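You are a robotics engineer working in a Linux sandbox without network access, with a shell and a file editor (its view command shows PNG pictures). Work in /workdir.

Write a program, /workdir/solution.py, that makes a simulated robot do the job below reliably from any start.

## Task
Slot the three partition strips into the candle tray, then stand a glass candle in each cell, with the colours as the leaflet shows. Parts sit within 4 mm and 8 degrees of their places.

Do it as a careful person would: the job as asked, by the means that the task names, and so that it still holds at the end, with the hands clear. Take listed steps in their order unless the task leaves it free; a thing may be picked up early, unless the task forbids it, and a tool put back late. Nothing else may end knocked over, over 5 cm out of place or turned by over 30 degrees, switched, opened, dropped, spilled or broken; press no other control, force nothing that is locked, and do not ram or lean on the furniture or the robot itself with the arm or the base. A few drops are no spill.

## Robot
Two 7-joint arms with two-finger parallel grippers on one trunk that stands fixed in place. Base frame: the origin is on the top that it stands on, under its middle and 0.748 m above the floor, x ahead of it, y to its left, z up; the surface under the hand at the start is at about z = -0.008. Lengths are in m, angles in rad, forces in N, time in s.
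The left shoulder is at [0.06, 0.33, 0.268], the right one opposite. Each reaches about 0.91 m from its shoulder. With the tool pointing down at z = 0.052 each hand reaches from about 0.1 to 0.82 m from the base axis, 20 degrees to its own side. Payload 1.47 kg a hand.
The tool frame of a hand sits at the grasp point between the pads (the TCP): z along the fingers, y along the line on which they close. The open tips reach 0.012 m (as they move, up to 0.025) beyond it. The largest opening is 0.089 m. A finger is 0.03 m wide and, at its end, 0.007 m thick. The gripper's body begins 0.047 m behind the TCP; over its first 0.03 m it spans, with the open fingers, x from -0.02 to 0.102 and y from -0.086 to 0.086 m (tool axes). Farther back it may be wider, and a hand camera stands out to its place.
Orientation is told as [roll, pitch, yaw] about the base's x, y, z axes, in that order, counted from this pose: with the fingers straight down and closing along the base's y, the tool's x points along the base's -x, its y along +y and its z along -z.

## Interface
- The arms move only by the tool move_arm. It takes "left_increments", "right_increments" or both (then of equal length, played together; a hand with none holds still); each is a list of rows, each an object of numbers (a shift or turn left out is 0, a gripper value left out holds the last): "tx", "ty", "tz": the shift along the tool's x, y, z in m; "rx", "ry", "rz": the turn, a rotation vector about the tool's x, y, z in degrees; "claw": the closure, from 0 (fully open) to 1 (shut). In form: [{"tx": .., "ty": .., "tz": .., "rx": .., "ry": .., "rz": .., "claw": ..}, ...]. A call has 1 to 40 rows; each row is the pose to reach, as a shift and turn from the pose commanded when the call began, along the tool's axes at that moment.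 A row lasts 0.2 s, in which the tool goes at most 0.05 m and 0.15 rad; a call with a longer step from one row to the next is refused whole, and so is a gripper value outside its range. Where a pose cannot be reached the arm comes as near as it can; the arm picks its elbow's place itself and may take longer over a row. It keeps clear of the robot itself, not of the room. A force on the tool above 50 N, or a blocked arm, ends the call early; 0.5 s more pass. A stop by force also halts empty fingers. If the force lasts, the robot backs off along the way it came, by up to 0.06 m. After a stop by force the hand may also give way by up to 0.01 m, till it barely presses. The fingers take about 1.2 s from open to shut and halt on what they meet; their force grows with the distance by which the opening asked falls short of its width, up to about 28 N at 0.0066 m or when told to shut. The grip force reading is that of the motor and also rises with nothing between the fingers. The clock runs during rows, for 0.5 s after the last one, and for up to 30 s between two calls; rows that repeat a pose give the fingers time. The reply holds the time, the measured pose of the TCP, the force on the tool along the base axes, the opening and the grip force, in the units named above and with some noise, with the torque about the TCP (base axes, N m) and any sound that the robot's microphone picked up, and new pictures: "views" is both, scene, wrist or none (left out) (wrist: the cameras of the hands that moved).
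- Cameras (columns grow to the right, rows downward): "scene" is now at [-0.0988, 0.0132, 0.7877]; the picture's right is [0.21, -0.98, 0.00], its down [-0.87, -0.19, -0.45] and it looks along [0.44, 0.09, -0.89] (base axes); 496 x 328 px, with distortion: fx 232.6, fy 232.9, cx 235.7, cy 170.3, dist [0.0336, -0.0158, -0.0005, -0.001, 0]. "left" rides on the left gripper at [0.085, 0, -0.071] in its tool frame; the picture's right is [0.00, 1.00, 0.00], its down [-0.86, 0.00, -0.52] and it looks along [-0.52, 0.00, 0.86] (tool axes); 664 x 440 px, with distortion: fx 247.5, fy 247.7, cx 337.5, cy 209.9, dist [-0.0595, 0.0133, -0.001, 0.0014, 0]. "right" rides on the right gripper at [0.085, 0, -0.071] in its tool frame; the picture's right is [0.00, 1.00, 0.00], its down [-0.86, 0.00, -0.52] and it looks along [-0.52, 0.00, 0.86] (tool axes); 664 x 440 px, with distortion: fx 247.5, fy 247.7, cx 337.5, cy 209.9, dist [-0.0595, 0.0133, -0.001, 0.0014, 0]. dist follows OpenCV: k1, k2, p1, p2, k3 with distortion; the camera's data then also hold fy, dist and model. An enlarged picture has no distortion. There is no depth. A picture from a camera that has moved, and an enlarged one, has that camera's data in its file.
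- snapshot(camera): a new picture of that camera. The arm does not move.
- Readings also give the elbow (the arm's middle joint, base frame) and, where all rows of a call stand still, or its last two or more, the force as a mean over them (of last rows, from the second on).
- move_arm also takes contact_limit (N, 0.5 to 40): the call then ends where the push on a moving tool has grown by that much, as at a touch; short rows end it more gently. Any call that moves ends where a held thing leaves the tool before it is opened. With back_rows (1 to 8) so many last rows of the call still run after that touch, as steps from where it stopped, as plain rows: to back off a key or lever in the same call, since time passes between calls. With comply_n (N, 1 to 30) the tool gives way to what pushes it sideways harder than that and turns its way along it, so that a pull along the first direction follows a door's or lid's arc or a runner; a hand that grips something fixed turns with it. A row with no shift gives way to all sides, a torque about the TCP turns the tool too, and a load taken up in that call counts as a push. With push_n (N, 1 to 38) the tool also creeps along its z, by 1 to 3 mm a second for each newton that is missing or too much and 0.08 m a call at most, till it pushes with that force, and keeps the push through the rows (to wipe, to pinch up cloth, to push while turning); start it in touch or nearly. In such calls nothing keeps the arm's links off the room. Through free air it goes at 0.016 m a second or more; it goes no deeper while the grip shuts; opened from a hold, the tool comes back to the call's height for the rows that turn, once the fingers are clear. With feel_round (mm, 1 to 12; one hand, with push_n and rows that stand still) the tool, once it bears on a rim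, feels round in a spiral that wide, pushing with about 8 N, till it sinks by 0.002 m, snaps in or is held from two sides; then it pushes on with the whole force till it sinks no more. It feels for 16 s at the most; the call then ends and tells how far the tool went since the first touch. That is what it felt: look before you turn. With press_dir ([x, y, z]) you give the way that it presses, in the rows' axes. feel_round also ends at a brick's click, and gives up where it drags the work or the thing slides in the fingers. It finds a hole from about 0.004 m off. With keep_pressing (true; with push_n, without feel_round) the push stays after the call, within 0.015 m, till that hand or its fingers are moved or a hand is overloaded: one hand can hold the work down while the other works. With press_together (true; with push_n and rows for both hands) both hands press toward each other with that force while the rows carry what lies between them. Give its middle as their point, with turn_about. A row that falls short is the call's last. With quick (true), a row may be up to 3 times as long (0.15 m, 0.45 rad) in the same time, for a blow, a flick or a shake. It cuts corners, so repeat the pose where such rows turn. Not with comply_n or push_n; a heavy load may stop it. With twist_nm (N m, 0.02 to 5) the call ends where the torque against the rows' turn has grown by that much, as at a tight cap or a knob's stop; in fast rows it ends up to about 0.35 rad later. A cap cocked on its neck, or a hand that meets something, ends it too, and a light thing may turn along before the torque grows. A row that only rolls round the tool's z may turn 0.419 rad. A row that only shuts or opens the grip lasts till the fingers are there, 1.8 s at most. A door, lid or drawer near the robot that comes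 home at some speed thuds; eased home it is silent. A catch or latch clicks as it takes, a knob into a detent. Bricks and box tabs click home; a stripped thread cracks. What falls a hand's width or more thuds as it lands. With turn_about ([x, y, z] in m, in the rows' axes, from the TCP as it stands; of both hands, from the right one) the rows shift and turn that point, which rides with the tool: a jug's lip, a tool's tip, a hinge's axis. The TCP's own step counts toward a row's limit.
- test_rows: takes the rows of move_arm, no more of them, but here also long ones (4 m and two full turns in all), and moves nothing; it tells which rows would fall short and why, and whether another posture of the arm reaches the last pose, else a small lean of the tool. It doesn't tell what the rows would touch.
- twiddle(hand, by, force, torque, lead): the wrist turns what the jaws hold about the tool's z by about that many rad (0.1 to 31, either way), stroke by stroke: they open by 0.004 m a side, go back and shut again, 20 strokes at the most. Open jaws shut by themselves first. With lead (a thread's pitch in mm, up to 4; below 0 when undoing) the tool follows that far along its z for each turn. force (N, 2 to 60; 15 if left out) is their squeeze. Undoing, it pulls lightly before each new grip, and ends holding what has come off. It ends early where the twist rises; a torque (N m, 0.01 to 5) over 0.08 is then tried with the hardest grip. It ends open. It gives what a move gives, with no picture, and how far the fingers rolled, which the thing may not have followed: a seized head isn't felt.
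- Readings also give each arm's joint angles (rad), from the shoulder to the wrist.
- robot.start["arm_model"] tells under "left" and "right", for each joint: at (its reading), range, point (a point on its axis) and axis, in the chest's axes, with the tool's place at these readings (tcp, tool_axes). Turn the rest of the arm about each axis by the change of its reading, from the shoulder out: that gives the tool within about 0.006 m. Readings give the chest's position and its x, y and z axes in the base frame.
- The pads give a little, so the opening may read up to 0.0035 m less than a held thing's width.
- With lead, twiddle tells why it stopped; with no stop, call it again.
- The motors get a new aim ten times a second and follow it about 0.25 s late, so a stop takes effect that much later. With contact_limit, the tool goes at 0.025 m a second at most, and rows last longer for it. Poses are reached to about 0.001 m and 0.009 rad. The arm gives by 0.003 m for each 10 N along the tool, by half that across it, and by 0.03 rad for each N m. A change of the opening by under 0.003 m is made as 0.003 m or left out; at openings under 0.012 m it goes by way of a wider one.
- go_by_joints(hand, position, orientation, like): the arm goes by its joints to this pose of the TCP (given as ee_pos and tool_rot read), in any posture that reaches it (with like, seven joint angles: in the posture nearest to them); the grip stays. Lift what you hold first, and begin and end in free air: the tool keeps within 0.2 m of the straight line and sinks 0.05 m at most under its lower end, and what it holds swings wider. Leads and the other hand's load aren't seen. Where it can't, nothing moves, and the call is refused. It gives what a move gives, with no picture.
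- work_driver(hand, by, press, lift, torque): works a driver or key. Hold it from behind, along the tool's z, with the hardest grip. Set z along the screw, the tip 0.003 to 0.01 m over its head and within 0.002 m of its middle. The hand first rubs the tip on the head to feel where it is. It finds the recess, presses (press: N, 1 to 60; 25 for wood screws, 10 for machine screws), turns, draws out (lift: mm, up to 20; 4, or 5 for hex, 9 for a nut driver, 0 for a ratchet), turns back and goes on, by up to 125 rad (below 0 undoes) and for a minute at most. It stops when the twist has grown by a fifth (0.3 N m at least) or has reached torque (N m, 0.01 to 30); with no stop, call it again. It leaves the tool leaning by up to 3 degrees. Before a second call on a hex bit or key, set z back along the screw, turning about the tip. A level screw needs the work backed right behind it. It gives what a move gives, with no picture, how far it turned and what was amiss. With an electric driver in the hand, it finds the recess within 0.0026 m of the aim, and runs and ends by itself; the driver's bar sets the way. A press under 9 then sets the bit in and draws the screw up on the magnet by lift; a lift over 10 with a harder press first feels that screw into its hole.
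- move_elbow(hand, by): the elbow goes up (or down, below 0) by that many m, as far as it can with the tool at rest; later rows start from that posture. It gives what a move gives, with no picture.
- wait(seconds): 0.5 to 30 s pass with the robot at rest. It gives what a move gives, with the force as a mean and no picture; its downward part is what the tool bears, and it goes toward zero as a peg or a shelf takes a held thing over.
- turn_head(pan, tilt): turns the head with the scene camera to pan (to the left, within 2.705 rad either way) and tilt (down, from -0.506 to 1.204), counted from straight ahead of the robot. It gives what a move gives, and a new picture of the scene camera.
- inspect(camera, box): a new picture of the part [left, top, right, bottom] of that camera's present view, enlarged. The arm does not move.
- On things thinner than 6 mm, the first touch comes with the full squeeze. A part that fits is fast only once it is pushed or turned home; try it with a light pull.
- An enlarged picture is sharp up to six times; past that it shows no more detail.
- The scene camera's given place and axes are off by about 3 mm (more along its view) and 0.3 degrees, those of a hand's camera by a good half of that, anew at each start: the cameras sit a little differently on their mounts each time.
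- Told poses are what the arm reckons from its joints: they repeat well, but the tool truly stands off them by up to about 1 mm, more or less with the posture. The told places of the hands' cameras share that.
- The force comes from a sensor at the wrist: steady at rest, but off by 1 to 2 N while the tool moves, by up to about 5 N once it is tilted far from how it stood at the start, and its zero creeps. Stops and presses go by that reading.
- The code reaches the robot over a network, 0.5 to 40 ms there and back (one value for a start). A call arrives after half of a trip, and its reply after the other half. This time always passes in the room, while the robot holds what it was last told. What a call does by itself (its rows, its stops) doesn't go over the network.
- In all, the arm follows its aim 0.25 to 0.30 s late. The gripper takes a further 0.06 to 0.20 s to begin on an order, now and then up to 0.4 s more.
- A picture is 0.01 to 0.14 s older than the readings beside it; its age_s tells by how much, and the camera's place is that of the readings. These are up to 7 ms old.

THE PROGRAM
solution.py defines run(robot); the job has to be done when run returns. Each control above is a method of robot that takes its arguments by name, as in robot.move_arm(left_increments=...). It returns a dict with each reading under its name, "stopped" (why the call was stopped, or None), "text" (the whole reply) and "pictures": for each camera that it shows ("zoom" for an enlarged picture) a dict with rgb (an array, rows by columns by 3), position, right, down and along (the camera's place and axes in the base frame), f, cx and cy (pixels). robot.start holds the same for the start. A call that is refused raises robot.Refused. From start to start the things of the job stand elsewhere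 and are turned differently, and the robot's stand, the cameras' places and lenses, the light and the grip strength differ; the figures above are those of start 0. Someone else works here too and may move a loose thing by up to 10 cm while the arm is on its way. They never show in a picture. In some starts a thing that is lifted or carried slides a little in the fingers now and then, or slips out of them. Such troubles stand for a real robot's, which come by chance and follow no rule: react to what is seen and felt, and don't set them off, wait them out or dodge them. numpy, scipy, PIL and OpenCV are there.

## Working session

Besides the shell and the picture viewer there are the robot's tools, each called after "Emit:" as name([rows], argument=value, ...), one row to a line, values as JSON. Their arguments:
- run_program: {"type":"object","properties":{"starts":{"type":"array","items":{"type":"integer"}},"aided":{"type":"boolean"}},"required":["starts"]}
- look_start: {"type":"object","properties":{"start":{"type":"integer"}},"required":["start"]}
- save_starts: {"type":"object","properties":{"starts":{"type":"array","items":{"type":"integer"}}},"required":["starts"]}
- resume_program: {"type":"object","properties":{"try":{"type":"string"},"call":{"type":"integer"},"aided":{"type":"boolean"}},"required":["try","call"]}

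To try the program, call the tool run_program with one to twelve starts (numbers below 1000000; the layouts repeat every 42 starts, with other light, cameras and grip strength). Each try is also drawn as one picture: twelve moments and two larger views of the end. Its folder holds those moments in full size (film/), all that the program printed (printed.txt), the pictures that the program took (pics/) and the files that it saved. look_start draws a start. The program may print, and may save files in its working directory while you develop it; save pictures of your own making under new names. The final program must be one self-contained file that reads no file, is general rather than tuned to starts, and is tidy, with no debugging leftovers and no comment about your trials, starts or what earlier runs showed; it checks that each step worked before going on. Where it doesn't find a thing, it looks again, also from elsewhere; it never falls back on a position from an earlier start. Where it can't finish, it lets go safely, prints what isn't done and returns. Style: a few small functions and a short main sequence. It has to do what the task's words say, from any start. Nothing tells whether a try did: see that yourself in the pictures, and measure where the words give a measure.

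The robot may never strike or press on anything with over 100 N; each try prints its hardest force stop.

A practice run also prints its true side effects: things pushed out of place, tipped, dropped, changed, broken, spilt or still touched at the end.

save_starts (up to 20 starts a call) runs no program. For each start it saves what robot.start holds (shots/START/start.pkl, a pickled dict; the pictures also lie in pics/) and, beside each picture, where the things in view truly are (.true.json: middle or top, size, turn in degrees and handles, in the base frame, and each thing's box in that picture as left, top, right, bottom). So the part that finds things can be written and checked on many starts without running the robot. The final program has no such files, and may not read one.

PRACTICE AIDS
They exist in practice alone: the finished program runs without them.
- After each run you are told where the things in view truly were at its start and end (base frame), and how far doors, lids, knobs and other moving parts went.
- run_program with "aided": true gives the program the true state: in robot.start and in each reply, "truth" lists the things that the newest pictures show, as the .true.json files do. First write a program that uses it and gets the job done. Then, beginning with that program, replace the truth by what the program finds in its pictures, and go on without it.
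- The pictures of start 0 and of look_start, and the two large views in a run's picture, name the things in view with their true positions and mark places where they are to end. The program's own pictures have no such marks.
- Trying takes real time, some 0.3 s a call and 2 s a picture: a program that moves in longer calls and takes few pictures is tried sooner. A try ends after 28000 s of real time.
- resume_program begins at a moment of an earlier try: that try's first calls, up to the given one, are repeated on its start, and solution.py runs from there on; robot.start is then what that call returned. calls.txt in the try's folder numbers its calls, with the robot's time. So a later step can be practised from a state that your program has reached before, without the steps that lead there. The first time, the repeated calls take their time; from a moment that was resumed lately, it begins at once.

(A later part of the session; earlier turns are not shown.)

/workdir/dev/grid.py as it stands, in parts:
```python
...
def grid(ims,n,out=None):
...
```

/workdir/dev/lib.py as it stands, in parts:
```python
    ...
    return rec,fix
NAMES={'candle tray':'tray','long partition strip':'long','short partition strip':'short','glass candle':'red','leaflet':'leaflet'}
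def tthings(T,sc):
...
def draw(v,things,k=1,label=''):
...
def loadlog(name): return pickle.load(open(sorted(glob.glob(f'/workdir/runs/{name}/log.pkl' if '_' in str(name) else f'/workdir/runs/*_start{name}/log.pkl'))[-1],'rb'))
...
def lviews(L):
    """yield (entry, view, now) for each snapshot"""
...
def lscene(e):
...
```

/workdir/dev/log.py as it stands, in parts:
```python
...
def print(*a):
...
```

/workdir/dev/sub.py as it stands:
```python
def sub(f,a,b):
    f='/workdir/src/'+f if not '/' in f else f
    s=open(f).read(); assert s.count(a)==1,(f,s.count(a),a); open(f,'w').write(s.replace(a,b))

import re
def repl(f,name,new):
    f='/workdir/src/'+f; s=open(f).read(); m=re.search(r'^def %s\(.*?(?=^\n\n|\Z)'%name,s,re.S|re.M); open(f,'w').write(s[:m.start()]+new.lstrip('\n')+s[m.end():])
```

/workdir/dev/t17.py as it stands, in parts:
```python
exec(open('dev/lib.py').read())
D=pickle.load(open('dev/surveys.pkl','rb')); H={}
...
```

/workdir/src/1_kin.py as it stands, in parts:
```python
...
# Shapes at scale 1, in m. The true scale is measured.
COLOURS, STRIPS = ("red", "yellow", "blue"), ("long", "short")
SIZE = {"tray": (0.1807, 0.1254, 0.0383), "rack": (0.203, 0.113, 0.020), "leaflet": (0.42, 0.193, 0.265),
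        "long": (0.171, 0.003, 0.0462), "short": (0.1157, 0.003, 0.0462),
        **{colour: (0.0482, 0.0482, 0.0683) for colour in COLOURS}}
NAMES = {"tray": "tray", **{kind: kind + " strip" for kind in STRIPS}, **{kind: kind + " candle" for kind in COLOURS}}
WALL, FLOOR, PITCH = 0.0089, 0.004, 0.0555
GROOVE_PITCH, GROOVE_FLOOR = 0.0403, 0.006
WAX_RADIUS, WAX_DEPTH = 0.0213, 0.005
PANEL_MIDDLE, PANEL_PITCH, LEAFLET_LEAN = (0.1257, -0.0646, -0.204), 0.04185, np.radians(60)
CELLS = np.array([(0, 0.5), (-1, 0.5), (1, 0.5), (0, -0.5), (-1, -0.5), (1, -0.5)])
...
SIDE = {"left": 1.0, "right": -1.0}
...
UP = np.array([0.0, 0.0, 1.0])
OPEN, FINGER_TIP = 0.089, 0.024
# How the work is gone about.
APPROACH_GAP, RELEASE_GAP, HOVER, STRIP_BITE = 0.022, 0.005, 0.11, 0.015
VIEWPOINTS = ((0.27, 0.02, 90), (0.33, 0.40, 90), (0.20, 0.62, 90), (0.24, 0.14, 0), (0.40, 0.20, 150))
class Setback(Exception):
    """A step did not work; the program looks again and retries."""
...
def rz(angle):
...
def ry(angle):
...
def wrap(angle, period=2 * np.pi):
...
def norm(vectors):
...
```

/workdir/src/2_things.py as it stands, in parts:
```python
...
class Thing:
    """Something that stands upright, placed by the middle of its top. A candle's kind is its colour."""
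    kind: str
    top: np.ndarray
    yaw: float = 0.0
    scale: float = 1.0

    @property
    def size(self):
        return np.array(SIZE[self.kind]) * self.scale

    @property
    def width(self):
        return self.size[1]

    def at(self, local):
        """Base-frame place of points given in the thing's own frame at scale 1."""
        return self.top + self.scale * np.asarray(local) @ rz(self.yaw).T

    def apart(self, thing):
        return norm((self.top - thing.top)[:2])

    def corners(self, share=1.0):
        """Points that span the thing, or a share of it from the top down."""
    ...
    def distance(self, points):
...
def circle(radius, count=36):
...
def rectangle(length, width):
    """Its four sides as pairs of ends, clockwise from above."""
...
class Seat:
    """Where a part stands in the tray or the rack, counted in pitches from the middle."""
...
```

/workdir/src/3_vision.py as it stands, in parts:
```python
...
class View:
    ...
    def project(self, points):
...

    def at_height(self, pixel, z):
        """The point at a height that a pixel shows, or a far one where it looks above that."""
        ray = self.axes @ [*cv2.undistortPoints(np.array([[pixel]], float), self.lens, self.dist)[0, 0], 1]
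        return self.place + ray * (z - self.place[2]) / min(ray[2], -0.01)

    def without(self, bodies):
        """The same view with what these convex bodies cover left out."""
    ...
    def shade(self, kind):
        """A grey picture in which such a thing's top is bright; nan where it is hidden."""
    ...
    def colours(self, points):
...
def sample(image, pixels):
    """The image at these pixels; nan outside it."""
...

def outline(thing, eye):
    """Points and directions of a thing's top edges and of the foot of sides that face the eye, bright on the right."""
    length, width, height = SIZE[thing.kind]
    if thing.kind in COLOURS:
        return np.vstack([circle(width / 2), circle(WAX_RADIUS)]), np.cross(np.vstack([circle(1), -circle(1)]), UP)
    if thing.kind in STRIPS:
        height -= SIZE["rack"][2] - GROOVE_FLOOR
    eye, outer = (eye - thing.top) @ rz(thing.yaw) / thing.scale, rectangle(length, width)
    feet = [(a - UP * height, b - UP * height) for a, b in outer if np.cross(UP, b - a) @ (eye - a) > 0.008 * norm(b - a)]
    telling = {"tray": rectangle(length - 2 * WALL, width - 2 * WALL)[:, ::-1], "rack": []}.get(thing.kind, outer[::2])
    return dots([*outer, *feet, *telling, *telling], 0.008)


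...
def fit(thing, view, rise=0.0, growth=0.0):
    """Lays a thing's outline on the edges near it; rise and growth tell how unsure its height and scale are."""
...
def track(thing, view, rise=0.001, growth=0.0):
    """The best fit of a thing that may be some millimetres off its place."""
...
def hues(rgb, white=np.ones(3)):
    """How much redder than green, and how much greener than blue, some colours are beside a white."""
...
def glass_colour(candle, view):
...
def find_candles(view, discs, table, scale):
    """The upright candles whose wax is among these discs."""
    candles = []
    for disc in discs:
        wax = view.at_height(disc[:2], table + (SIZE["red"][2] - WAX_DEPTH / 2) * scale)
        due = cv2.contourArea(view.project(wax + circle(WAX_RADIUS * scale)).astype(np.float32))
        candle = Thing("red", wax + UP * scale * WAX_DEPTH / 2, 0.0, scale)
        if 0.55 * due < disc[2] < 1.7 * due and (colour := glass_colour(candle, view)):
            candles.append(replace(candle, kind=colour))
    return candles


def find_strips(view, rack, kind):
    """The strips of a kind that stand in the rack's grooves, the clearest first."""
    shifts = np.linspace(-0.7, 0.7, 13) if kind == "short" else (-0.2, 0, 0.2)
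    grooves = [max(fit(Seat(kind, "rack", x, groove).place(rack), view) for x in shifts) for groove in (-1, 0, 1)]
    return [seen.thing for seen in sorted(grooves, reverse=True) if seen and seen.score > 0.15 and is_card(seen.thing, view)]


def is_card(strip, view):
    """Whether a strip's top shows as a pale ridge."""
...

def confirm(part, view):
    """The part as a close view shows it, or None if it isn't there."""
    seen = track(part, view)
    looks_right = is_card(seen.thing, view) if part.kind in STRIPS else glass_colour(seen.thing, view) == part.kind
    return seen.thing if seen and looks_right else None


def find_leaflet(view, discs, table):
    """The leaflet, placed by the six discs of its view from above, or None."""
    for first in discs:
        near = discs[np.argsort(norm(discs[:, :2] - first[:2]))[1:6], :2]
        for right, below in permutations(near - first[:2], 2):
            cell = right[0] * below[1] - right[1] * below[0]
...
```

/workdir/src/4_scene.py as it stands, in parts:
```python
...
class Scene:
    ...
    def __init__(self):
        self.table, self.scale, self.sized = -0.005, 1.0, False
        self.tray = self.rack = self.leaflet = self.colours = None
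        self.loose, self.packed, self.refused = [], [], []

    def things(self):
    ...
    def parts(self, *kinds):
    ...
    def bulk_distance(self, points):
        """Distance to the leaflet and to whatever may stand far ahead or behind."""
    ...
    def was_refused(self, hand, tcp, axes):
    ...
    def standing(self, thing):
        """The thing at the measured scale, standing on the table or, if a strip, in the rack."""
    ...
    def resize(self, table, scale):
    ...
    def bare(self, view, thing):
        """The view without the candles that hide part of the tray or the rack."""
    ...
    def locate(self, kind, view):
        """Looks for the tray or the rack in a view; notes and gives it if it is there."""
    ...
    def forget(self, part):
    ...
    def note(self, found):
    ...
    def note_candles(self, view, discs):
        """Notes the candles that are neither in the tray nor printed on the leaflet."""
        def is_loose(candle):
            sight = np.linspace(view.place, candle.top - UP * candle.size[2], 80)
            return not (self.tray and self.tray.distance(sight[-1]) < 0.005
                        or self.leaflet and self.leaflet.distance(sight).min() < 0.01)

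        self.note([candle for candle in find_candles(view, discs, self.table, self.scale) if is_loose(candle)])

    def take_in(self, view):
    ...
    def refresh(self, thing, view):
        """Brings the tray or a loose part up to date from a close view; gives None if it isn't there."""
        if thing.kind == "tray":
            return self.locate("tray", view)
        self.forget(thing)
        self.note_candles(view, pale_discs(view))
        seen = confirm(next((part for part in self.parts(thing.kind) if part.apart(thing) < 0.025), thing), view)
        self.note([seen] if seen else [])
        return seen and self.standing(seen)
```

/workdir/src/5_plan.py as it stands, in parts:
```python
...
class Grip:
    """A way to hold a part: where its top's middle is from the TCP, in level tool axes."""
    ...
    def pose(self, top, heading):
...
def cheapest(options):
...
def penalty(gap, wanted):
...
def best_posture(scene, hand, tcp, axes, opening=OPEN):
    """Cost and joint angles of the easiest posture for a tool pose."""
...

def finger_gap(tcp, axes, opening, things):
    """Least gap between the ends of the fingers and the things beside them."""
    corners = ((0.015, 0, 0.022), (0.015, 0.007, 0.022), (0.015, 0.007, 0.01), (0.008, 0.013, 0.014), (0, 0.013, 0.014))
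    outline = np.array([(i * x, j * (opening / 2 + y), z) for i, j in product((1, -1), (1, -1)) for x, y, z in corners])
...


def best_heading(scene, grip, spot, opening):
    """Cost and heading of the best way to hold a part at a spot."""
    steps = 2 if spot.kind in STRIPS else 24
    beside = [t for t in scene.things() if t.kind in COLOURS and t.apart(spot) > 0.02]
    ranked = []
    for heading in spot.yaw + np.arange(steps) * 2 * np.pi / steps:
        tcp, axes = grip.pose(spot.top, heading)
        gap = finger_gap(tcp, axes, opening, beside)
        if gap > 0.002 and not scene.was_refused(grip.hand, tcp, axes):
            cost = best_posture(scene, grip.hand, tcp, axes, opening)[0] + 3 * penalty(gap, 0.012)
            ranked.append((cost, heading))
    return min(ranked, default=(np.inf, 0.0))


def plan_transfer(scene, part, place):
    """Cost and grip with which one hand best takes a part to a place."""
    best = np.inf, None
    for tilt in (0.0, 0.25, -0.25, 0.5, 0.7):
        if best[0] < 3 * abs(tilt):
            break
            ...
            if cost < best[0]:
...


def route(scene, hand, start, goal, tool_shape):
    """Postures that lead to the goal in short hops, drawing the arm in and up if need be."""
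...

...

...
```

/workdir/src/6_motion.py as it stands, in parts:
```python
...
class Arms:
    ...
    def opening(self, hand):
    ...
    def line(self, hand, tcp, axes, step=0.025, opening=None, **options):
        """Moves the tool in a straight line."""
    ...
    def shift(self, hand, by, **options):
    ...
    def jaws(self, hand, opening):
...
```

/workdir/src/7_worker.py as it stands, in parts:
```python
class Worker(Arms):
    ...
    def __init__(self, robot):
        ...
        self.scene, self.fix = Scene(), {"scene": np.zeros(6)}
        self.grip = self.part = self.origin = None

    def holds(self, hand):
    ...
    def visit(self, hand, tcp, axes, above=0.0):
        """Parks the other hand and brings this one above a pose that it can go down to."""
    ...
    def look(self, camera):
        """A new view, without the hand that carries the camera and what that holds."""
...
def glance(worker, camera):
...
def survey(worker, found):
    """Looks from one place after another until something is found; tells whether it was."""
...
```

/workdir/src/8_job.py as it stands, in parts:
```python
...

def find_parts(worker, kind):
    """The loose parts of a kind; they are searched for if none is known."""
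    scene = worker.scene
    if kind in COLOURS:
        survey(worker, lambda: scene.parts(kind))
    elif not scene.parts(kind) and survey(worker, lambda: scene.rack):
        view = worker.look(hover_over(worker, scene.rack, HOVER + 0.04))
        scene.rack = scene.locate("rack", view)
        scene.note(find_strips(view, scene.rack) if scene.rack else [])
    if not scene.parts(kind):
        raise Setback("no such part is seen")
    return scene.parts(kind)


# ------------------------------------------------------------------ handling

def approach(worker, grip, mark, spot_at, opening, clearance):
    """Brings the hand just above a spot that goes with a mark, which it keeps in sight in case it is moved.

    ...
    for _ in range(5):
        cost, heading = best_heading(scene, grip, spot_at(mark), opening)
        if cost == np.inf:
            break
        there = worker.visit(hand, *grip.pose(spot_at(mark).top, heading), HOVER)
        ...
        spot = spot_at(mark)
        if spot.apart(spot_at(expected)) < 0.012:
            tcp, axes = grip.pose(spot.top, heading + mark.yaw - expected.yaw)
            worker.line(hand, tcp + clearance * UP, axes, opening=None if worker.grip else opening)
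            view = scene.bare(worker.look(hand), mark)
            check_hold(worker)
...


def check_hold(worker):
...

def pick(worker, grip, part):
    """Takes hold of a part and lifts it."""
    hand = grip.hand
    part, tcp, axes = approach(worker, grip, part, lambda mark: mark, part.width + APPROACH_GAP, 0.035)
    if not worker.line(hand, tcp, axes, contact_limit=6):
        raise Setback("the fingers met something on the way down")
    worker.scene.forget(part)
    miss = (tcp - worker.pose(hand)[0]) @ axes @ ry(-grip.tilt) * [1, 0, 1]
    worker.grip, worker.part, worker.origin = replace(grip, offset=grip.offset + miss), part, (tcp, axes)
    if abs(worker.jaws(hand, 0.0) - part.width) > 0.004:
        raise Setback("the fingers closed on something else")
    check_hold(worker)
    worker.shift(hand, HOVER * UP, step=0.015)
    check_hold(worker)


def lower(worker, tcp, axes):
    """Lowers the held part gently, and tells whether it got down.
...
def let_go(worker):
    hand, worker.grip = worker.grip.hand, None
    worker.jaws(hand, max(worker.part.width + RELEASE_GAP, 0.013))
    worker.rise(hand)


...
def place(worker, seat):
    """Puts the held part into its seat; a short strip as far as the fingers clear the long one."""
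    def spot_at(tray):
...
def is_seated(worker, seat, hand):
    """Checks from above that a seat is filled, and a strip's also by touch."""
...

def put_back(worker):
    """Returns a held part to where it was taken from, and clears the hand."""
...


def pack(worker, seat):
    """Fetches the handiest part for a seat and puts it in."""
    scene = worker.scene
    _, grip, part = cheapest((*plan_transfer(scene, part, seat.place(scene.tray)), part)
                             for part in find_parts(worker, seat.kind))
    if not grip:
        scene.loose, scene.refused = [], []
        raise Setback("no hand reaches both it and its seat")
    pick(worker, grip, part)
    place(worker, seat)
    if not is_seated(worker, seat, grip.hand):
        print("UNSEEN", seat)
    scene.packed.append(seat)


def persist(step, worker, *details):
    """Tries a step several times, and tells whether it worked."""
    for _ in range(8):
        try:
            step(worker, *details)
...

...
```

View /workdir/view/a.png

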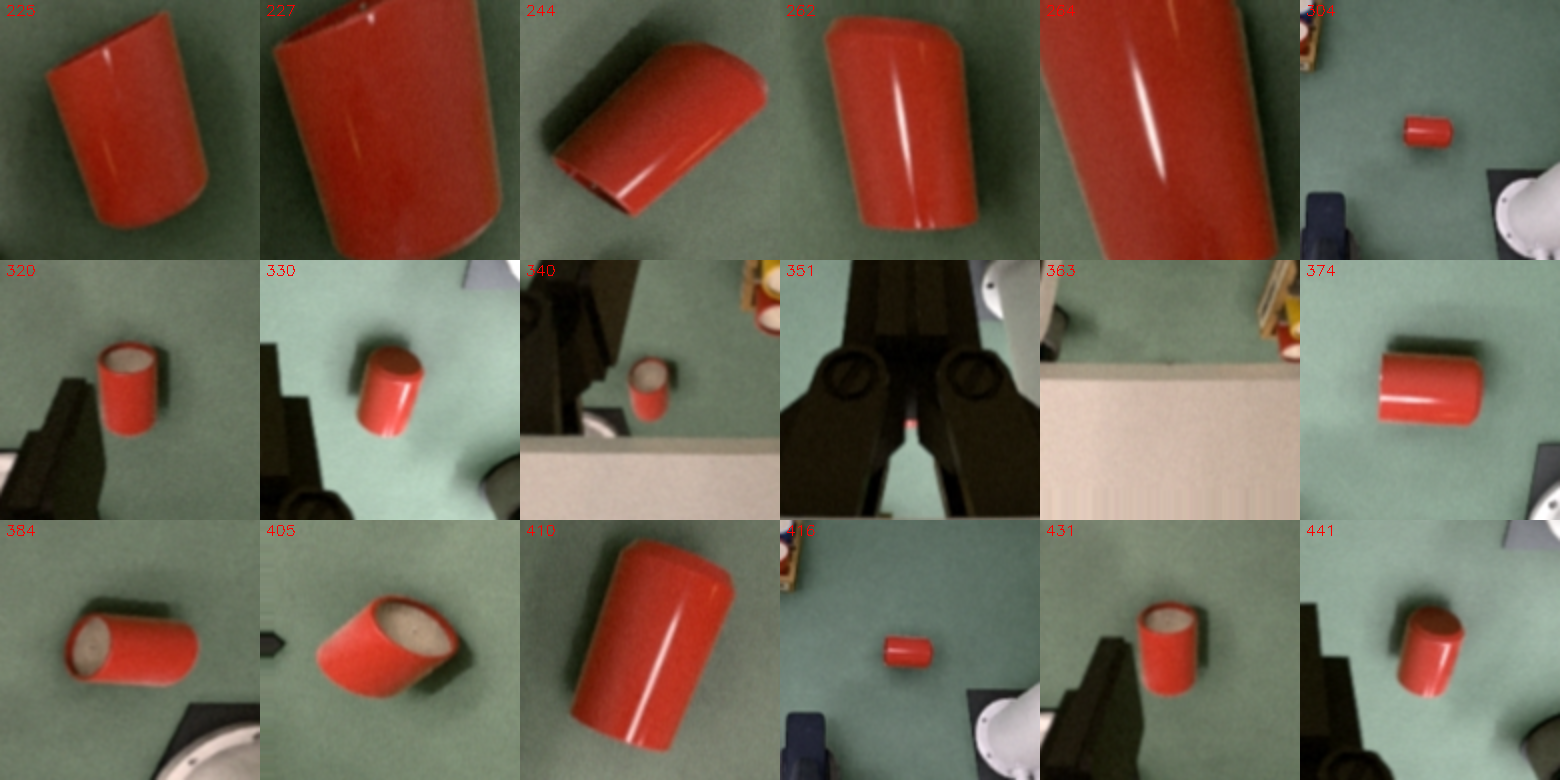

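```bash
cd /workdir && python - <<'E'
import sys; sys.path.insert(0,'dev')
from sub import *
sub('1_kin.py','''"short": (0.1157, 0.003, 0.0462),
''','''"short": (0.1157, 0.003, 0.0462), "fallen": (0.0683, 0.0482, 0.0482),
''')
sub('1_kin.py','''NAMES = {"tray": "tray", **{kind: kind + " strip" for kind in STRIPS}, **{kind: kind + " candle" for kind in COLOURS}}''',
'''NAMES = {kind: kind + " strip" * (kind in STRIPS) + " candle" * (kind in CANDLES) for kind in SIZE}''')
sub('1_kin.py','''("long", "short")
''','''("long", "short")
CANDLES = (*COLOURS, "fallen")
''')
sub('1_kin.py','APPROACH_GAP, RELEASE_GAP, HOVER, STRIP_BITE = 0.022, 0.005, 0.11, 0.015','HOVER, STRIP_BITE, TRIES = 0.11, 0.015, 8')
sub('2_things.py','''"""Something that stands upright, placed by the middle of its top. A candle's kind is its colour."""''','''"""Something on the table, placed by the middle of its top. An upright candle's kind is its colour."""''')
sub('2_things.py','''    def at(self, local):''','''    @property
    def approach_opening(self):
        return self.width + (0.01 if self.kind in STRIPS else 0.022)

    @property
    def release_opening(self):
        return self.width + (0.01 if self.kind in STRIPS else 0.005)

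    def at(self, local):''')
sub('3_vision.py','''def find_strips(''','''def find_fallen(view, table, scale):
    """The candles that lie on their sides."""
    warm, sunny = hues(cv2.GaussianBlur(view.rgb.astype(float), (0, 0), 0.6))
    fallen = []
    for glass in np.uint8([warm > 0.6, (sunny > 1.1) & (warm < 0.25 * sunny), (warm < -0.5) & (sunny < 0)]):
        for contour in cv2.findContours(glass, cv2.RETR_EXTERNAL, cv2.CHAIN_APPROX_NONE)[0]:
            if len(contour) > 40 and (candle := lay_candle(view, glass, contour[:, 0], table, scale)):
                fallen.append(candle)
    return fallen


def lay_candle(view, glass, contour, table, scale):
    """The lying candle that a patch of glass shows, headed toward its wax, or None."""
    length, width, _ = SIZE["fallen"]
    ring, end, axis = circle(width / 2)[:, ::-1], np.array([length / 2, 0, 0]), -UP * width / 2
    patch, middle = cv2.convexHull(np.float32(contour)), view.at_height(contour.mean(0), table + scale * width / 2)

    def laid(x):
        return Thing("fallen", middle - scale * axis + [0.03 * x[0], 0.03 * x[1], 0], x[2], scale)

    def misfit(x):
        shape = cv2.convexHull(np.float32(view.project(laid(x).at(axis + np.vstack([ring + end, ring - end])))))
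        return 1 - 2 * cv2.intersectConvexConvex(patch, shape)[0] / (cv2.contourArea(patch) + cv2.contourArea(shape))

    x = min(np.outer(np.arange(12), [0, 0, np.pi / 12]), key=misfit)
    if misfit(x) > 0.25:
        return None
    best = optimize.minimize(misfit, x, method="Nelder-Mead", options={"initial_simplex": x + 0.1 * np.eye(4, 3)})
    candle = laid(best.x)
    eye = (view.place - middle) @ rz(candle.yaw)
    flank = ring[ring @ eye > 0.2 * width * norm(eye[1:])] + np.linspace(-0.8, 0.8, 9)[:, None, None] * end
    on_flank, on_end = (sample(glass, view.project(candle.at(axis + points))).mean()
                        for points in (flank, ring / 2 + np.sign(eye[0]) * end))
    if best.fun < 0.07 and on_flank > 0.85:
        return replace(candle, yaw=candle.yaw + np.pi * ((on_end > 0.6) == (eye[0] > 0)))
    return None


def find_strips(''')
E
cat > dev/t18.py <<'E'
exec(open('dev/lib.py').read())
from multiprocessing import Pool
cv2.setNumThreads(1)
src=open('src/3_vision.py').read(); src=src[src.index('def lay_candle'):src.index('def find_strips')]
exec(src.replace('    if best.fun < 0.07 and on_flank > 0.85:','    INFO.append((best.fun,on_flank,on_end,abs(eye[0])/norm(eye),norm(eye)))\n    if True:'))
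def one(name):
    global INFO
    L=loadlog(name); out=[]
    for e,v,now in lviews(L):
        if e['n']>520 or e['table']==-.005: continue
        INFO=[]; F=find_fallen(v,e['table'],e['scale']); T=[t for t in e['reply']['truth'] if t['name']=='glass candle' and t['tilt']>45]
        for f,i in zip(F,INFO):
            t=min(T,key=lambda t:norm(f.top[:2]-t['centre'][:2]),default=None)
            ok=bool(t) and norm(f.top[:2]-t['centre'][:2])<.02
            p=v.project(f.top-UP*.024); im=cv2.getRectSubPix(v.rgb[:,:,::-1].copy(),(130,130),tuple(p))
            out.append((ok,name,e['n'],np.array(i),f,t,im))
    return out
names=[d.split('/')[1] for a in sys.argv[1:] for d in sorted(glob.glob(f'runs/{a}*/log.pkl'))]
R=[o for r in Pool(2).map(one,names,1) for o in r]; pickle.dump(R,open('dev/r18.pkl','wb'))
for r in [r for r in R if r[0]][:16]: print(r[1:3],r[3].round(3).tolist(),(r[4].top[:2]-r[5]['centre'][:2])*1000,round(np.degrees(wrap(r[4].yaw))),r[5]['yaw'])
B=sorted([r for r in R if not r[0] and r[3][1]>.75],key=lambda r:r[3][0]); print(len(R),len(B))
for r in B[:12]: print('BAD',r[1:3],r[3].round(3).tolist(),r[4].top)
grid([cv2.resize(r[6],None,fx=1.5,fy=1.5) for r in B[:12]],6,'view/a.png')
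E
time OMP_NUM_THREADS=1 python dev/t18.py 012 016
```

```text
('016_start9', 225) [0.038, 0.933, 0.982, 0.177, 0.25] [-1.32  0.18] -94 177.0
('016_start9', 227) [0.042, 0.943, 0.98, 0.245, 0.181] [-1.27  0.29] -94 177.0
('016_start9', 244) [0.043, 0.942, 0.561, 0.162, 0.336] [-0.58  1.2 ] 91 177.0
('016_start9', 262) [0.038, 0.984, 1.0, 0.004, 0.259] [-1.04  1.36] 87 177.0
('016_start9', 264) [0.087, 0.786, 1.0, 0.013, 0.194] [-1.15  9.17] 87 177.0
('016_start9', 281) [0.119, nan, 0.453, 0.569, 0.291] [-6.43  4.46] 77 177.0
('016_start9', 291) [0.197, nan, 0.0, 0.105, 0.393] [ 4.1  10.47] 110 177.0
('016_start9', 304) [0.091, 0.915, 0.603, 0.117, 0.832] [-4.21  5.24] -102 177.0
('016_start9', 320) [0.185, 0.636, 0.579, 0.626, 0.454] [ -4.38 -15.46] 84 177.0
('016_start9', 330) [0.121, 0.699, 1.0, 0.675, 0.491] [-0.5   5.36] 96 177.0
('016_start9', 374) [0.071, 0.876, 0.423, 0.086, 0.372] [-1.84  0.11] 87 177.0
('016_start9', 384) [0.183, 0.85, 0.249, 0.664, 0.49] [-2.55  3.49] 85 177.0
('016_start9', 405) [0.077, 0.776, 0.0, 0.735, 0.546] [ 2.02 -0.99] 88 177.0
('016_start9', 410) [0.038, 0.922, 1.0, 0.021, 0.242] [-0.57  1.09] 87 177.0
('016_start9', 416) [0.092, 0.913, 0.601, 0.115, 0.832] [-4.09  5.17] -103 177.0
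('016_start9', 431) [0.187, 0.655, 0.533, 0.624, 0.455] [ -4.63 -14.93] 85 177.0
1261 171
BAD ('016_start10', 171) [0.047, 0.935, 1.0, 0.95, 0.7] [ 0.01 -0.16  0.04]
BAD ('012_start1', 185) [0.048, 0.933, 1.0, 0.929, 0.491] [ 0.1  -0.24  0.04]
BAD ('016_start7', 100) [0.051, 0.88, 0.998, 0.913, 0.342] [ 0.06 -0.21  0.04]
BAD ('016_start10', 87) [0.051, 0.929, 1.0, 0.95, 0.701] [ 0.01 -0.16  0.04]
BAD ('016_start13', 65) [0.052, 0.796, 1.0, 0.903, 0.509] [ 0.11 -0.03  0.05]
BAD ('016_start13', 128) [0.052, 0.791, 1.0, 0.903, 0.509] [ 0.11 -0.03  0.05]
BAD ('016_start2', 118) [0.053, 0.885, 1.0, 0.93, 0.595] [ 0.3  -0.19  0.05]
BAD ('016_start13', 107) [0.054, 0.818, 1.0, 0.903, 0.506] [ 0.11 -0.03  0.05]
BAD ('016_start13', 149) [0.054, 0.801, 1.0, 0.903, 0.509] [ 0.11 -0.03  0.05]
BAD ('016_start10', 45) [0.054, 0.857, 1.0, 0.948, 0.694] [ 0.01 -0.16  0.04]
BAD ('016_start13', 86) [0.054, 0.796, 1.0, 0.903, 0.509] [ 0.11 -0.03  0.05]
BAD ('016_start13', 170) [0.054, 0.761, 1.0, 0.904, 0.512] [ 0.11 -0.03  0.05]
real	0m13.746s
user	0m22.811s
sys	0m1.945s
```

View /workdir/view/a.png

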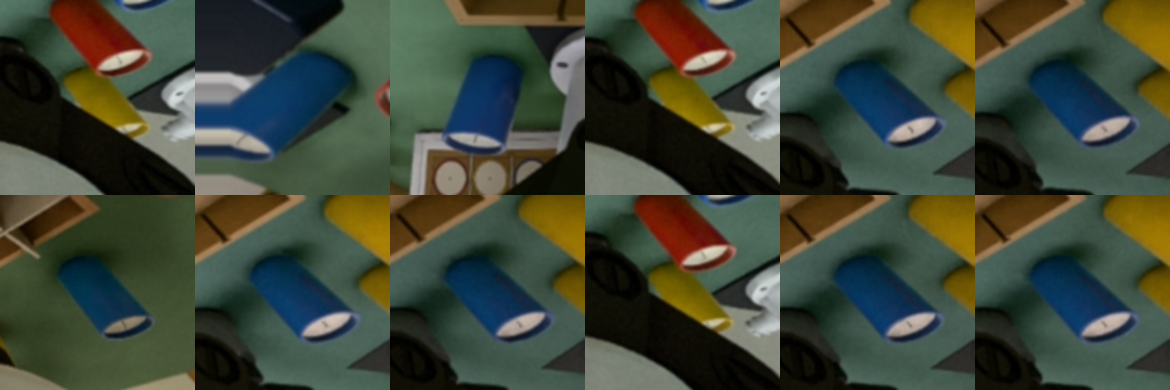

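```bash
cd /workdir && python - <<'E'
import sys,re; sys.path.insert(0,'dev')
from sub import *
s=open('src/3_vision.py').read(); s=re.sub(r'def lay_candle.*?\n\n\n','',s,flags=re.S); open('src/3_vision.py','w').write(s)
sub('1_kin.py','WAX_RADIUS, WAX_DEPTH = 0.0213, 0.005','WAX_RADIUS, WAX_DEPTH, FOOT_BEVEL = 0.0213, 0.005, 0.004')
repl('3_vision.py','find_fallen','''
def glassy(rgb):
    """Which of some colours are a strong red, which a strong yellow and which a strong blue."""
    warm, sunny = hues(rgb)
    return np.array([warm > 0.5, (sunny > 1.0) & (warm < 0.25 * sunny), (warm < -0.45) & (sunny < 0)])


def find_fallen(view, table, scale):
    """The candles that lie on their sides, where the view looks down steeply."""
    fallen, radius = [], scale * SIZE["fallen"][1] / 2
    for glass in np.uint8(glassy(cv2.GaussianBlur(np.float32(view.rgb), (0, 0), 0.6))):
        _, _, measures, middles = cv2.connectedComponentsWithStats(glass)
        for area, pixel in zip(measures[1:, cv2.CC_STAT_AREA], middles[1:]):
            middle = view.at_height(pixel, table + radius)
            if view.place[2] > 0.75 * norm(view.place - middle) and 0.9 < area / view.area(middle + circle(radius)) < 3:
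                best = max(fit(Thing("fallen", middle + radius * UP, yaw, scale), view) for yaw in np.arange(18) * np.pi / 9)
                fallen.append(confirm(best.thing, view))
    return list(filter(None, fallen))


def is_glass(candle, view):
    """Whether a lying candle's upper side is coloured from end to end."""
    return glassy(view.colours(candle.at(rz(0) [0] * np.linspace(-0.027, 0.027, 19)[:, None]))).any(0).mean() > 0.8


def headed_to_wax(candle, view):
    """A lying candle with its yaw toward its wax, from a view that shows one of its ends."""
    length, width, _ = SIZE["fallen"]
    near = np.sign(((view.place - candle.top) @ rz(candle.yaw))[0])
    end = candle.at(circle(width / 4)[:, ::-1] + [near * length / 2, 0, -width / 2])
    is_foot = glassy(view.colours(end)).any(0).mean() > 0.6
    return replace(candle, yaw=candle.yaw + np.pi * (is_foot == (near > 0)))
''')
repl('3_vision.py','is_glass','''
def is_glass(candle, view):
    """Whether a lying candle's upper side is coloured from end to end."""
    back = [(x, y, -0.001) for x, y in product(np.linspace(-0.026, 0.026, 9), (-0.009, -0.003, 0.003, 0.009))]
    return glassy(view.colours(candle.at(back))).any(0).mean() > 0.7
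''')
repl('3_vision.py','confirm','''
def confirm(part, view):
    """The part as a close view shows it, or None if it isn't there."""
    seen = track(part, view)
    if part.kind in STRIPS:
        looks_right = is_card(seen.thing, view)
    elif part.kind in COLOURS:
        looks_right = glass_colour(seen.thing, view) == part.kind
    else:
        looks_right = seen.score > 0.15 and is_glass(seen.thing, view)
    return seen.thing if seen and looks_right else None
''')
sub('3_vision.py','''    def at_height(self''','''    def area(self, polygon):
        return cv2.contourArea(np.float32(self.project(polygon)))

    def at_height(self''')
sub('3_vision.py','''        due = cv2.contourArea(view.project(wax + circle(WAX_RADIUS * scale)).astype(np.float32))
''','''        due = view.area(wax + circle(WAX_RADIUS * scale))
''')
sub('3_vision.py','''rectangle(length, width)
    feet =''','''rectangle(length, width)
    if thing.kind == "fallen":
        return silhouette(length / 2, width / 2, eye)
    feet =''')
sub('3_vision.py','''def outline(''','''def silhouette(half, radius, eye):
    """Points and directions round a lying candle, as the eye sees it against the level of its axis."""
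    rings = np.vstack([circle(r)[:, ::-1] + [x, 0, -radius]
                       for x, r in ((half, radius), (FOOT_BEVEL - half, radius), (-half, radius - FOOT_BEVEL))])
    shadow = eye + (rings - eye) * (eye[2] + radius) / (eye - rings)[:, 2:]
    rays, normals = circle(1, 60), circle(1, 180)
    reach = (shadow @ normals.T).max(0) / np.maximum(rays @ normals.T, 1e-6)
    return rays * reach.min(1)[:, None] - radius * UP, np.cross(normals[reach.argmin(1)], UP)


def outline(''')
E
cat > dev/t18.py <<'E'
exec(open('dev/lib.py').read())
from multiprocessing import Pool
cv2.setNumThreads(1)
def confirm(part,view):
    s=track(part,view); c=s.thing; back = [(x, y, -0.001) for x, y in product(np.linspace(-0.026, 0.026, 9), (-0.009, -0.003, 0.003, 0.009))]
    eye=(view.place-c.top)@rz(c.yaw); INFO.append((s.score,glassy(view.colours(c.at(back))).any(0).mean(),(abs(eye[0])-.034)/norm(eye),norm(eye))); return c
def one(name):
    global INFO
    L=loadlog(name); out=[]
    for e,v,now in lviews(L):
        if e['n']>520 or e['table']==-.005: continue
        INFO=[]; F=find_fallen(v,e['table'],e['scale']); T=[t for t in e['reply']['truth'] if t['name']=='glass candle' and t['tilt']>45]
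        for f,i in zip(F,INFO):
            t=min(T,key=lambda t:norm(f.top[:2]-t['centre'][:2]),default=None)
            ok=bool(t) and norm(f.top[:2]-t['centre'][:2])<.02
            p=v.project(f.top-UP*.024); im=cv2.getRectSubPix(draw(v,[f],2),(260,260),tuple(2*p))
            out.append((ok,name,e['n'],np.array(i),f,t,im,headed_to_wax(f,v)))
    return out
names=[d.split('/')[1] for a in sys.argv[1:] for d in sorted(glob.glob(f'runs/{a}*/log.pkl'))]
R=[o for r in Pool(2).map(one,names,1) for o in r]; pickle.dump(R,open('dev/r18.pkl','wb'))
for r in [r for r in R if r[0]][:12]: print(r[1:3],r[3].round(2).tolist(),(r[4].top[:2]-r[5]['centre'][:2])*1000,round(np.degrees(wrap(r[4].yaw))),round(np.degrees(wrap(r[7].yaw))),r[5]['yaw'])
B=sorted([r for r in R if not r[0] and r[3][1]>.6],key=lambda r:-r[3][0]); print(len(R),len(B))
for r in B[:8]: print('BAD',r[1:3],r[3].round(2).tolist(),r[4].top)
grid([r[6] for r in B[:6]],6,'view/a.png')
E
time OMP_NUM_THREADS=1 python dev/t18.py 012 016
```

```text
multiprocessing.pool.RemoteTraceback: 
"""
Traceback (most recent call last):
  File "/workdir/dev/t18.py", line 12, in one
    INFO=[]; F=find_fallen(v,e['table'],e['scale']); T=[t for t in e['reply']['truth'] if t['name']=='glass candle' and t['tilt']>45]
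               ~~~~~~~~~~~^^^^^^^^^^^^^^^^^^^^^^^^^
  File "/workdir/src/3_vision.py", line 258, in find_fallen
    best = max(fit(Thing("fallen", middle + radius * UP, yaw, scale), view) for yaw in np.arange(18) * np.pi / 9)
  File "/workdir/src/3_vision.py", line 258, in <genexpr>
    best = max(fit(Thing("fallen", middle + radius * UP, yaw, scale), view) for yaw in np.arange(18) * np.pi / 9)
               ~~~^^^^^^^^^^^^^^^^^^^^^^^^^^^^^^^^^^^^^^^^^^^^^^^^^^^^^^^^^
  File "/workdir/src/3_vision.py", line 152, in fit
    [view.shade(thing.kind)], slack, (5, 4, 3, 2))
     ~~~~~~~~~~^^^^^^^^^^^^
  File "/workdir/src/3_vision.py", line 44, in shade
    return np.where(self.hidden, np.nan, self.rgb @ np.array(TINT[kind], np.float32))
                                                             ~~~~^^^^^^
KeyError: 'fallen'
"""

The above exception was the direct cause of the following exception:

Traceback (most recent call last):
  File "/workdir/dev/t18.py", line 20, in <module>
    R=[o for r in Pool(2).map(one,names,1) for o in r]; pickle.dump(R,open('dev/r18.pkl','wb'))
                  ~~~~~~~~~~~^^^^^^^^^^^^^
KeyError: 'fallen'

real	0m0.923s
user	0m0.897s
sys	0m0.439s
```

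```bash
cd /workdir && python - <<'E'
import sys,re; sys.path.insert(0,'dev')
from sub import *
sub('3_vision.py','''        return np.where(self.hidden, np.nan,''','''        if kind == "fallen":
            return np.max([self.shade(colour) for colour in COLOURS], 0)
        return np.where(self.hidden, np.nan,''')
E
time OMP_NUM_THREADS=1 python dev/t18.py 012 016
```

```text
('016_start9', 225) [0.37, 1.0, 0.06, 0.23] [0.04 0.02] 87 -93 177.0
('016_start9', 227) [0.23, 1.0, 0.09, 0.16] [0.56 0.83] -94 -94 177.0
('016_start9', 235) [-0.15, 0.42, 0.59, 0.32] [-0.68 17.12] -167 13 177.0
('016_start9', 244) [0.08, 1.0, 0.12, 0.32] [-0.78  1.46] -94 86 177.0
('016_start9', 262) [0.37, 0.89, -0.13, 0.24] [0.52 0.38] 87 87 177.0
('016_start9', 264) [0.26, 0.86, -0.17, 0.17] [0.97 0.56] 86 -94 177.0
('016_start9', 281) [0.25, 0.94, 0.49, 0.27] [0.26 0.11] 87 87 177.0
('016_start9', 304) [0.38, 1.0, 0.13, 0.81] [-3.95  4.42] 86 -94 177.0
('016_start9', 320) [0.23, 1.0, 0.57, 0.43] [-2.67  0.37] 84 84 177.0
('016_start9', 330) [0.21, 0.89, 0.58, 0.47] [ 0.62 -1.1 ] 87 87 177.0
('016_start9', 374) [0.37, 0.92, 0.01, 0.35] [0.27 1.4 ] 87 87 177.0
('016_start9', 384) [0.25, 1.0, 0.6, 0.47] [-0.93  0.31] 86 86 177.0
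692 36
BAD ('012_start8', 117) [0.1, 0.64, -0.08, 0.2] [ 0.22 -0.22  0.05]
BAD ('016_start9', 273) [0.06, 0.61, 0.1, 0.21] [0.39 0.12 0.05]
BAD ('016_start6', 80) [0.05, 0.81, 0.18, 0.13] [0.28 0.27 0.05]
BAD ('016_start11', 198) [0.02, 0.61, 0.5, 0.28] [0.38 0.03 0.05]
BAD ('016_start7', 212) [0.02, 0.64, 0.39, 0.21] [ 0.17 -0.32  0.04]
BAD ('012_start3', 279) [0.01, 0.61, 0.09, 0.21] [0.23 0.02 0.04]
BAD ('016_start2', 220) [0.0, 0.61, 0.27, 0.2] [0.24 0.08 0.05]
BAD ('012_start16', 130) [0.0, 0.72, 0.48, 0.21] [0.04 0.12 0.04]
real	1m0.533s
user	1m51.489s
sys	0m2.752s
```

View /workdir/view/a.png

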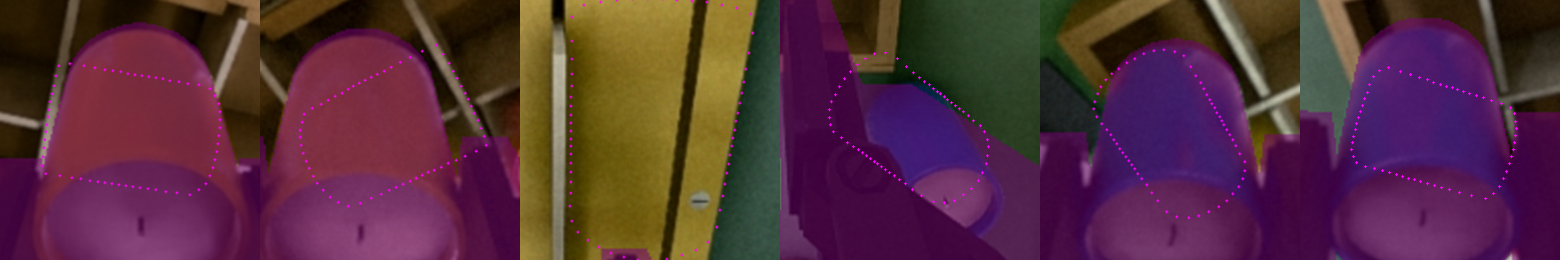

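```bash
cd /workdir && python - <<'E'
import sys,re; sys.path.insert(0,'dev')
from sub import *
sub('3_vision.py','''                best = max(fit(Thing("fallen", middle + radius * UP, yaw, scale), view) for yaw in np.arange(18) * np.pi / 9)
''','''                best = max(fit(Thing("fallen", middle + radius * UP, yaw, scale), view) for yaw in np.arange(12) * np.pi / 12)
                best = max(track(replace(best.thing, yaw=best.thing.yaw + turn), view) for turn in (0, np.pi))
''')
sub('3_vision.py','''(0, 0), 0.6))):
        _, _, measures''','''(0, 0), 0.6)) > view.hidden):
        _, _, measures''')
sub('2_things.py','''    @property
    def approach_opening''','''    @property
    def foot(self):
        return self.top - UP * self.size[2]

    @property
    def approach_opening''')
sub('4_scene.py','candle.top - UP * candle.size[2], 80)','candle.foot, 80)')
sub('4_scene.py','''        self.note([candle for candle in find_candles(view, discs, self.table, self.scale) if is_loose(candle)])
''','''        fallen = find_fallen(view, self.table, self.scale)
        discs = discs[sample(view.without(t.corners() for t in fallen).hidden - view.hidden, discs[:, :2]) == 0]
        self.note(filter(is_loose, fallen + find_candles(view, discs, self.table, self.scale)))
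''')
sub('4_scene.py','''        seen = confirm(next((part for part in self.parts(thing.kind) if part.apart(thing) < 0.025), thing), view)
''','''        top = next((part.top for part in self.parts(thing.kind) if part.apart(thing) < 0.025), thing.top)
        seen = confirm(replace(thing, top=top), view)
''')
sub('4_scene.py','self.loose, self.packed, self.refused = [], [], []','self.loose, self.tried, self.packed, self.refused = [], [], [], []')
repl('5_plan.py','finger_gap','''
def finger_gap(scene, spot, tcp, axes, opening):
    """Least gap between the fingers and the things beside a spot."""
    corners = ((0.015, 0, 0.022), (0.015, 0.007, 0.022), (0.015, 0.007, 0.01), (0.015, 0.007, -0.01),
               (0.008, 0.013, 0.014), (0, 0.013, 0.014), (0, 0.013, -0.01))
    fingers = np.array([(i * x, j * (opening / 2 + y), z) for i, j in product((1, -1), (1, -1)) for x, y, z in corners])
    beside = [t for t in scene.things() if t.kind not in STRIPS and t.distance(spot.foot) > 0.002]
    return min([t.distance(tcp + fingers @ axes.T).min() for t in beside], default=1.0)
''')
repl('5_plan.py','best_heading','''
def best_heading(scene, grip, spot, opening):
    """Cost and heading of the best way to hold a part at a spot. Over a fallen candle the hand leans toward the wax."""
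    turns = np.radians(np.arange(0, 360, 180 if spot.kind in (*STRIPS, "fallen") else 15))
    if spot.kind == "fallen":
        turns = turns[grip.tilt * np.cos(turns) <= 0]
    ranked = []
    for heading in spot.yaw + turns:
        tcp, axes = grip.pose(spot.top, heading)
        gap = finger_gap(scene, spot, tcp, axes, opening)
        if gap > 0.002 and not scene.was_refused(grip.hand, tcp, axes):
            cost = best_posture(scene, grip.hand, tcp, axes, opening)[0] + 3 * penalty(gap, 0.012)
            ranked.append((cost, heading))
    return min(ranked, default=(np.inf, 0.0))
''')
sub('5_plan.py','part.width + APPROACH_GAP','part.approach_opening')
sub('5_plan.py','part.width + RELEASE_GAP','part.release_opening')
sub('5_plan.py','''def route(''','''def plan_righting(scene, candle, spot):
    """Cost of taking a fallen candle by its middle and standing it on a spot, with the grip before and after."""
    options = []
    for hand, way, lean in product(SIDE, (1, -1), (0.3, 0.55, 0.8, 1.0, 1.25)):
        before, after = (Grip(hand, way * tilt, ry(way * tilt) @ UP * 0.012 - UP * part.size[2] / 2)
                         for tilt, part in ((lean, candle), (lean - np.pi / 2, spot)))
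        options.append((best_heading(scene, before, candle, candle.approach_opening)[0]
                        + best_heading(scene, after, spot, spot.release_opening)[0], before, after))
    return cheapest(options)


def free_spot(scene, candle, colour):
    """A roomy place near a candle where it can stand."""
    feet = candle.foot + np.vstack([circle(radius) for radius in np.arange(0.01, 0.2, 0.02)])
    room = np.min([t.distance(feet) for t in scene.things() if t.apart(candle) > 0.02] + [scene.bulk_distance(feet)]
                  + [norm((feet - stand)[:, :2]) - 0.12 for stand in (0 * UP, *map(shoulder, SIDE))], 0)
    return scene.standing(Thing(colour, feet[np.argmin(norm(feet - candle.foot) - 3 * np.minimum(room, 0.08))]))


def route(''')
sub('7_worker.py','''        self.grip = self.part = self.origin = None
''','''        self.grip = self.part = None
        self.attempt = 0
''')
repl('7_worker.py','hover_over','''
def hover_over(worker, thing, height=HOVER, aside=0.0):
    """Brings whichever hand is best placed above a thing, a little elsewhere at each attempt, and tells which."""
    offset = np.array([-aside, 0, height]) + [(0, 0, 0), (-0.03, 0.02, 0.03), (0.01, -0.02, 0.05)][worker.attempt % 3]
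    for _ in range(6):
        cost, heading, grip = cheapest((*best_heading(worker.scene, grip, thing, OPEN), grip)
                                       for grip in (Grip(hand, 0.0, offset) for hand in SIDE))
        if cost < TOO_COSTLY and worker.visit(grip.hand, *grip.pose(thing.top, heading)):
            return grip.hand
    raise Setback(f"no hand gets above the {NAMES[thing.kind]}")
''')
sub('1_kin.py','HOVER, STRIP_BITE, TRIES = 0.11, 0.015, 8','HOVER, STRIP_BITE, ATTEMPTS, TOO_COSTLY = 0.11, 0.015, 10, 30')
repl('8_job.py','find_parts','''
def find_parts(worker, kind):
    """The loose parts of a kind. If none is known they are searched for, and a fallen candle is stood up."""
    scene = worker.scene
    if kind in STRIPS and not scene.parts(kind) and survey(worker, lambda: scene.rack):
        view = worker.look(hover_over(worker, scene.rack, HOVER + 0.04))
        strips = find_strips(view, scene.locate("rack", view) or scene.rack, kind)
        scene.note(strips[:1 if kind == "long" else 2])
        if not strips and worker.attempt % 3 == 2:
            scene.rack = None
    if kind in COLOURS and survey(worker, lambda: scene.parts(kind, "fallen")) and not scene.parts(kind):
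        stand_up(worker, scene.parts("fallen")[0], kind)
    if not scene.parts(kind):
        raise Setback("no such part is seen")
    return scene.parts(kind)
''')
sub('8_job.py','''        if cost == np.inf:
            break''','''        if cost > TOO_COSTLY:
            break''')
sub('8_job.py','''        if spot.apart(spot_at(expected)) < 0.012:
            tcp, axes = grip.pose(spot.top, heading + mark.yaw - expected.yaw)
''','''        tcp, axes = grip.pose(spot.top, heading + mark.yaw - expected.yaw)
        if spot.apart(spot_at(expected)) < 0.012 and finger_gap(scene, spot, tcp, axes, opening) > 0.001:
''')
repl('8_job.py','pick','''
def pick(worker, grip, part):
    """Takes hold of a part and lifts it."""
    hand, clearance = grip.hand, 0.06 if part.kind == "fallen" else 0.035
    part, tcp, axes = approach(worker, grip, part, lambda mark: mark, part.approach_opening, clearance)
    if not worker.line(hand, tcp, axes, contact_limit=6):
        raise Setback("the fingers met something on the way down")
    if abs(worker.jaws(hand, 0.0) - part.width) > 0.004:
        worker.jaws(hand, worker.opening(hand) + 0.01)
        raise Setback("the fingers didn't close on it")
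    worker.scene.forget(part)
    miss = (tcp - worker.pose(hand)[0]) @ axes @ ry(-grip.tilt) * [1, 0, 1]
    worker.grip, worker.part = replace(grip, offset=grip.offset + miss), part
    check_hold(worker)
    worker.shift(hand, HOVER * UP, step=0.015)
    check_hold(worker)
''')
sub('8_job.py','''    if abs(worker.jaws(hand, 0.0) - part.width) > 0.004:''','''    miss = (tcp - worker.pose(hand)[0]) @ axes @ ry(-grip.tilt) * [1, 0, 1]
    if abs(worker.jaws(hand, 0.0) - part.width) > 0.004:''')
sub('8_job.py','''    worker.scene.forget(part)
    miss = (tcp - worker.pose(hand)[0]) @ axes @ ry(-grip.tilt) * [1, 0, 1]
''','''    worker.scene.forget(part)
''')
sub('8_job.py','max(worker.part.width + RELEASE_GAP, 0.013)','worker.part.release_opening')
sub('8_job.py','worker.part.width + RELEASE_GAP','worker.part.release_opening')
repl('8_job.py','put_back','''
def put_down(worker, spot):
    """Sets the held part down at a spot, or else right below, and lets go."""
    scene, grip, hand = worker.scene, worker.grip, worker.grip.hand
    for _ in range(4):
        tcp, axes = grip.pose(spot.top, best_heading(scene, grip, spot, spot.width)[1])
        if not worker.holds(hand) or worker.visit(hand, tcp, axes, HOVER):
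            break
    else:
        tcp, axes = np.r_[worker.aim[hand][0][:2], tcp[2]], worker.aim[hand][1]
    if worker.holds(hand) and lower(worker, tcp, axes):
        scene.note([spot])
    let_go(worker)
    glance(worker, hand)


def make_room(worker, part):
    """Moves the candle that crowds a part to a free spot."""
    scene = worker.scene
    scene.refused = []
    for candle in sorted(scene.parts(*COLOURS), key=part.apart):
        spot = free_spot(scene, candle, candle.kind)
        if 0.02 < candle.apart(part) < 0.12 and (grip := plan_transfer(scene, candle, spot)[1]):
            pick(worker, grip, candle)
            put_down(worker, spot)
            raise Setback("a candle had to be moved out of the way")
    scene.forget(part)
    glance(worker, hover_over(worker, part))
    raise Setback("no hand can take it there")


def stand_up(worker, candle, colour):
    """Stands a fallen candle on a free spot."""
    scene = worker.scene
    hand = hover_over(worker, candle, aside=0.07)
    view = worker.look(hand)
    if not (candle := scene.refresh(candle, view)):
        raise Setback("the fallen candle is no longer where it was")
    candle, spot = headed_to_wax(candle, view), free_spot(scene, candle, colour)
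    cost, before, after = plan_righting(scene, candle, spot)
    if cost > TOO_COSTLY:
        make_room(worker, candle)
    pick(worker, before, candle)
    worker.grip, worker.part = after, spot
    put_down(worker, spot)
''')
sub('5_plan.py','''    best = np.inf, None
    for tilt''','''    best = TOO_COSTLY, None
    for tilt''')
repl('8_job.py','pack','''
def pack(worker, seat):
    """Fetches the handiest part for a seat and puts it in, unless an earlier attempt turns out to have done so."""
    scene = worker.scene
    if not (seat in scene.tried and is_seated(worker, seat, hover_over(worker, seat.place(scene.tray)))):
        _, grip, part = cheapest((*plan_transfer(scene, part, seat.place(scene.tray)), part)
                                 for part in find_parts(worker, seat.kind))
        if not grip:
            make_room(worker, part)
        pick(worker, grip, part)
        scene.tried.append(seat)
        place(worker, seat)
        if not is_seated(worker, seat, grip.hand):
            raise Setback("it isn't seen in its seat")
    scene.packed.append(seat)
''')
sub('8_job.py','''    for _ in range(8):
        try:''','''    for attempt in range(ATTEMPTS):
        worker.attempt = attempt
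        try:''')
sub('8_job.py','put_back(worker)','put_down(worker, worker.part)')
E
cat > dev/t19.py <<'E'
exec(open('dev/lib.py').read())
# is_seated on logged views, and plan costs
ims=[]; SC=[]
for d in sorted(glob.glob('runs/01[26]*/log.pkl')):
    name=d.split('/')[1]; L=loadlog(name); cols='yellow red blue yellow blue red'.split()
    last=[Seat(*p) for p in L[-2].get('packed',[])] if 'packed' in L[-2] else []
    for e,v,now in lviews(L):
        k=len(e['packed'])
        if e['stack'][0]=='is_seated' and k>=3:
            S=lscene(e); T=S.locate('tray',v); seat=Seat(cols[k-3],'tray',*CELLS[k-3])
            s=track(seat.place(T or S.tray),v); c=confirm(seat.place(T or S.tray),v); SC.append((s.score,s.thing.apart(seat.place(T or S.tray))*1000,fit(S.tray,S.bare(v,S.tray)).score))
            if not T or not c: print(name,e['n'],bool(T),SC[-1],glass_colour(s.thing,v)); ims.append(draw(S.bare(v,S.tray),[S.tray,s.thing],1,name))
print(len(SC),np.percentile(SC,[0,2,10,50,100],axis=0).T)
if ims: grid(ims,2,'view/a.png')
E
python dev/t19.py
```

```text
016_start7 302 False (np.float64(0.3861111111111112), np.float64(0.48484919059552645), np.float64(0.020300751879699236)) blue
47 [[0.19 0.2  0.27 0.34 0.4 ]
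 [0.12 0.21 0.39 0.72 2.45]
 [0.02 0.03 0.07 0.17 0.31]]
```

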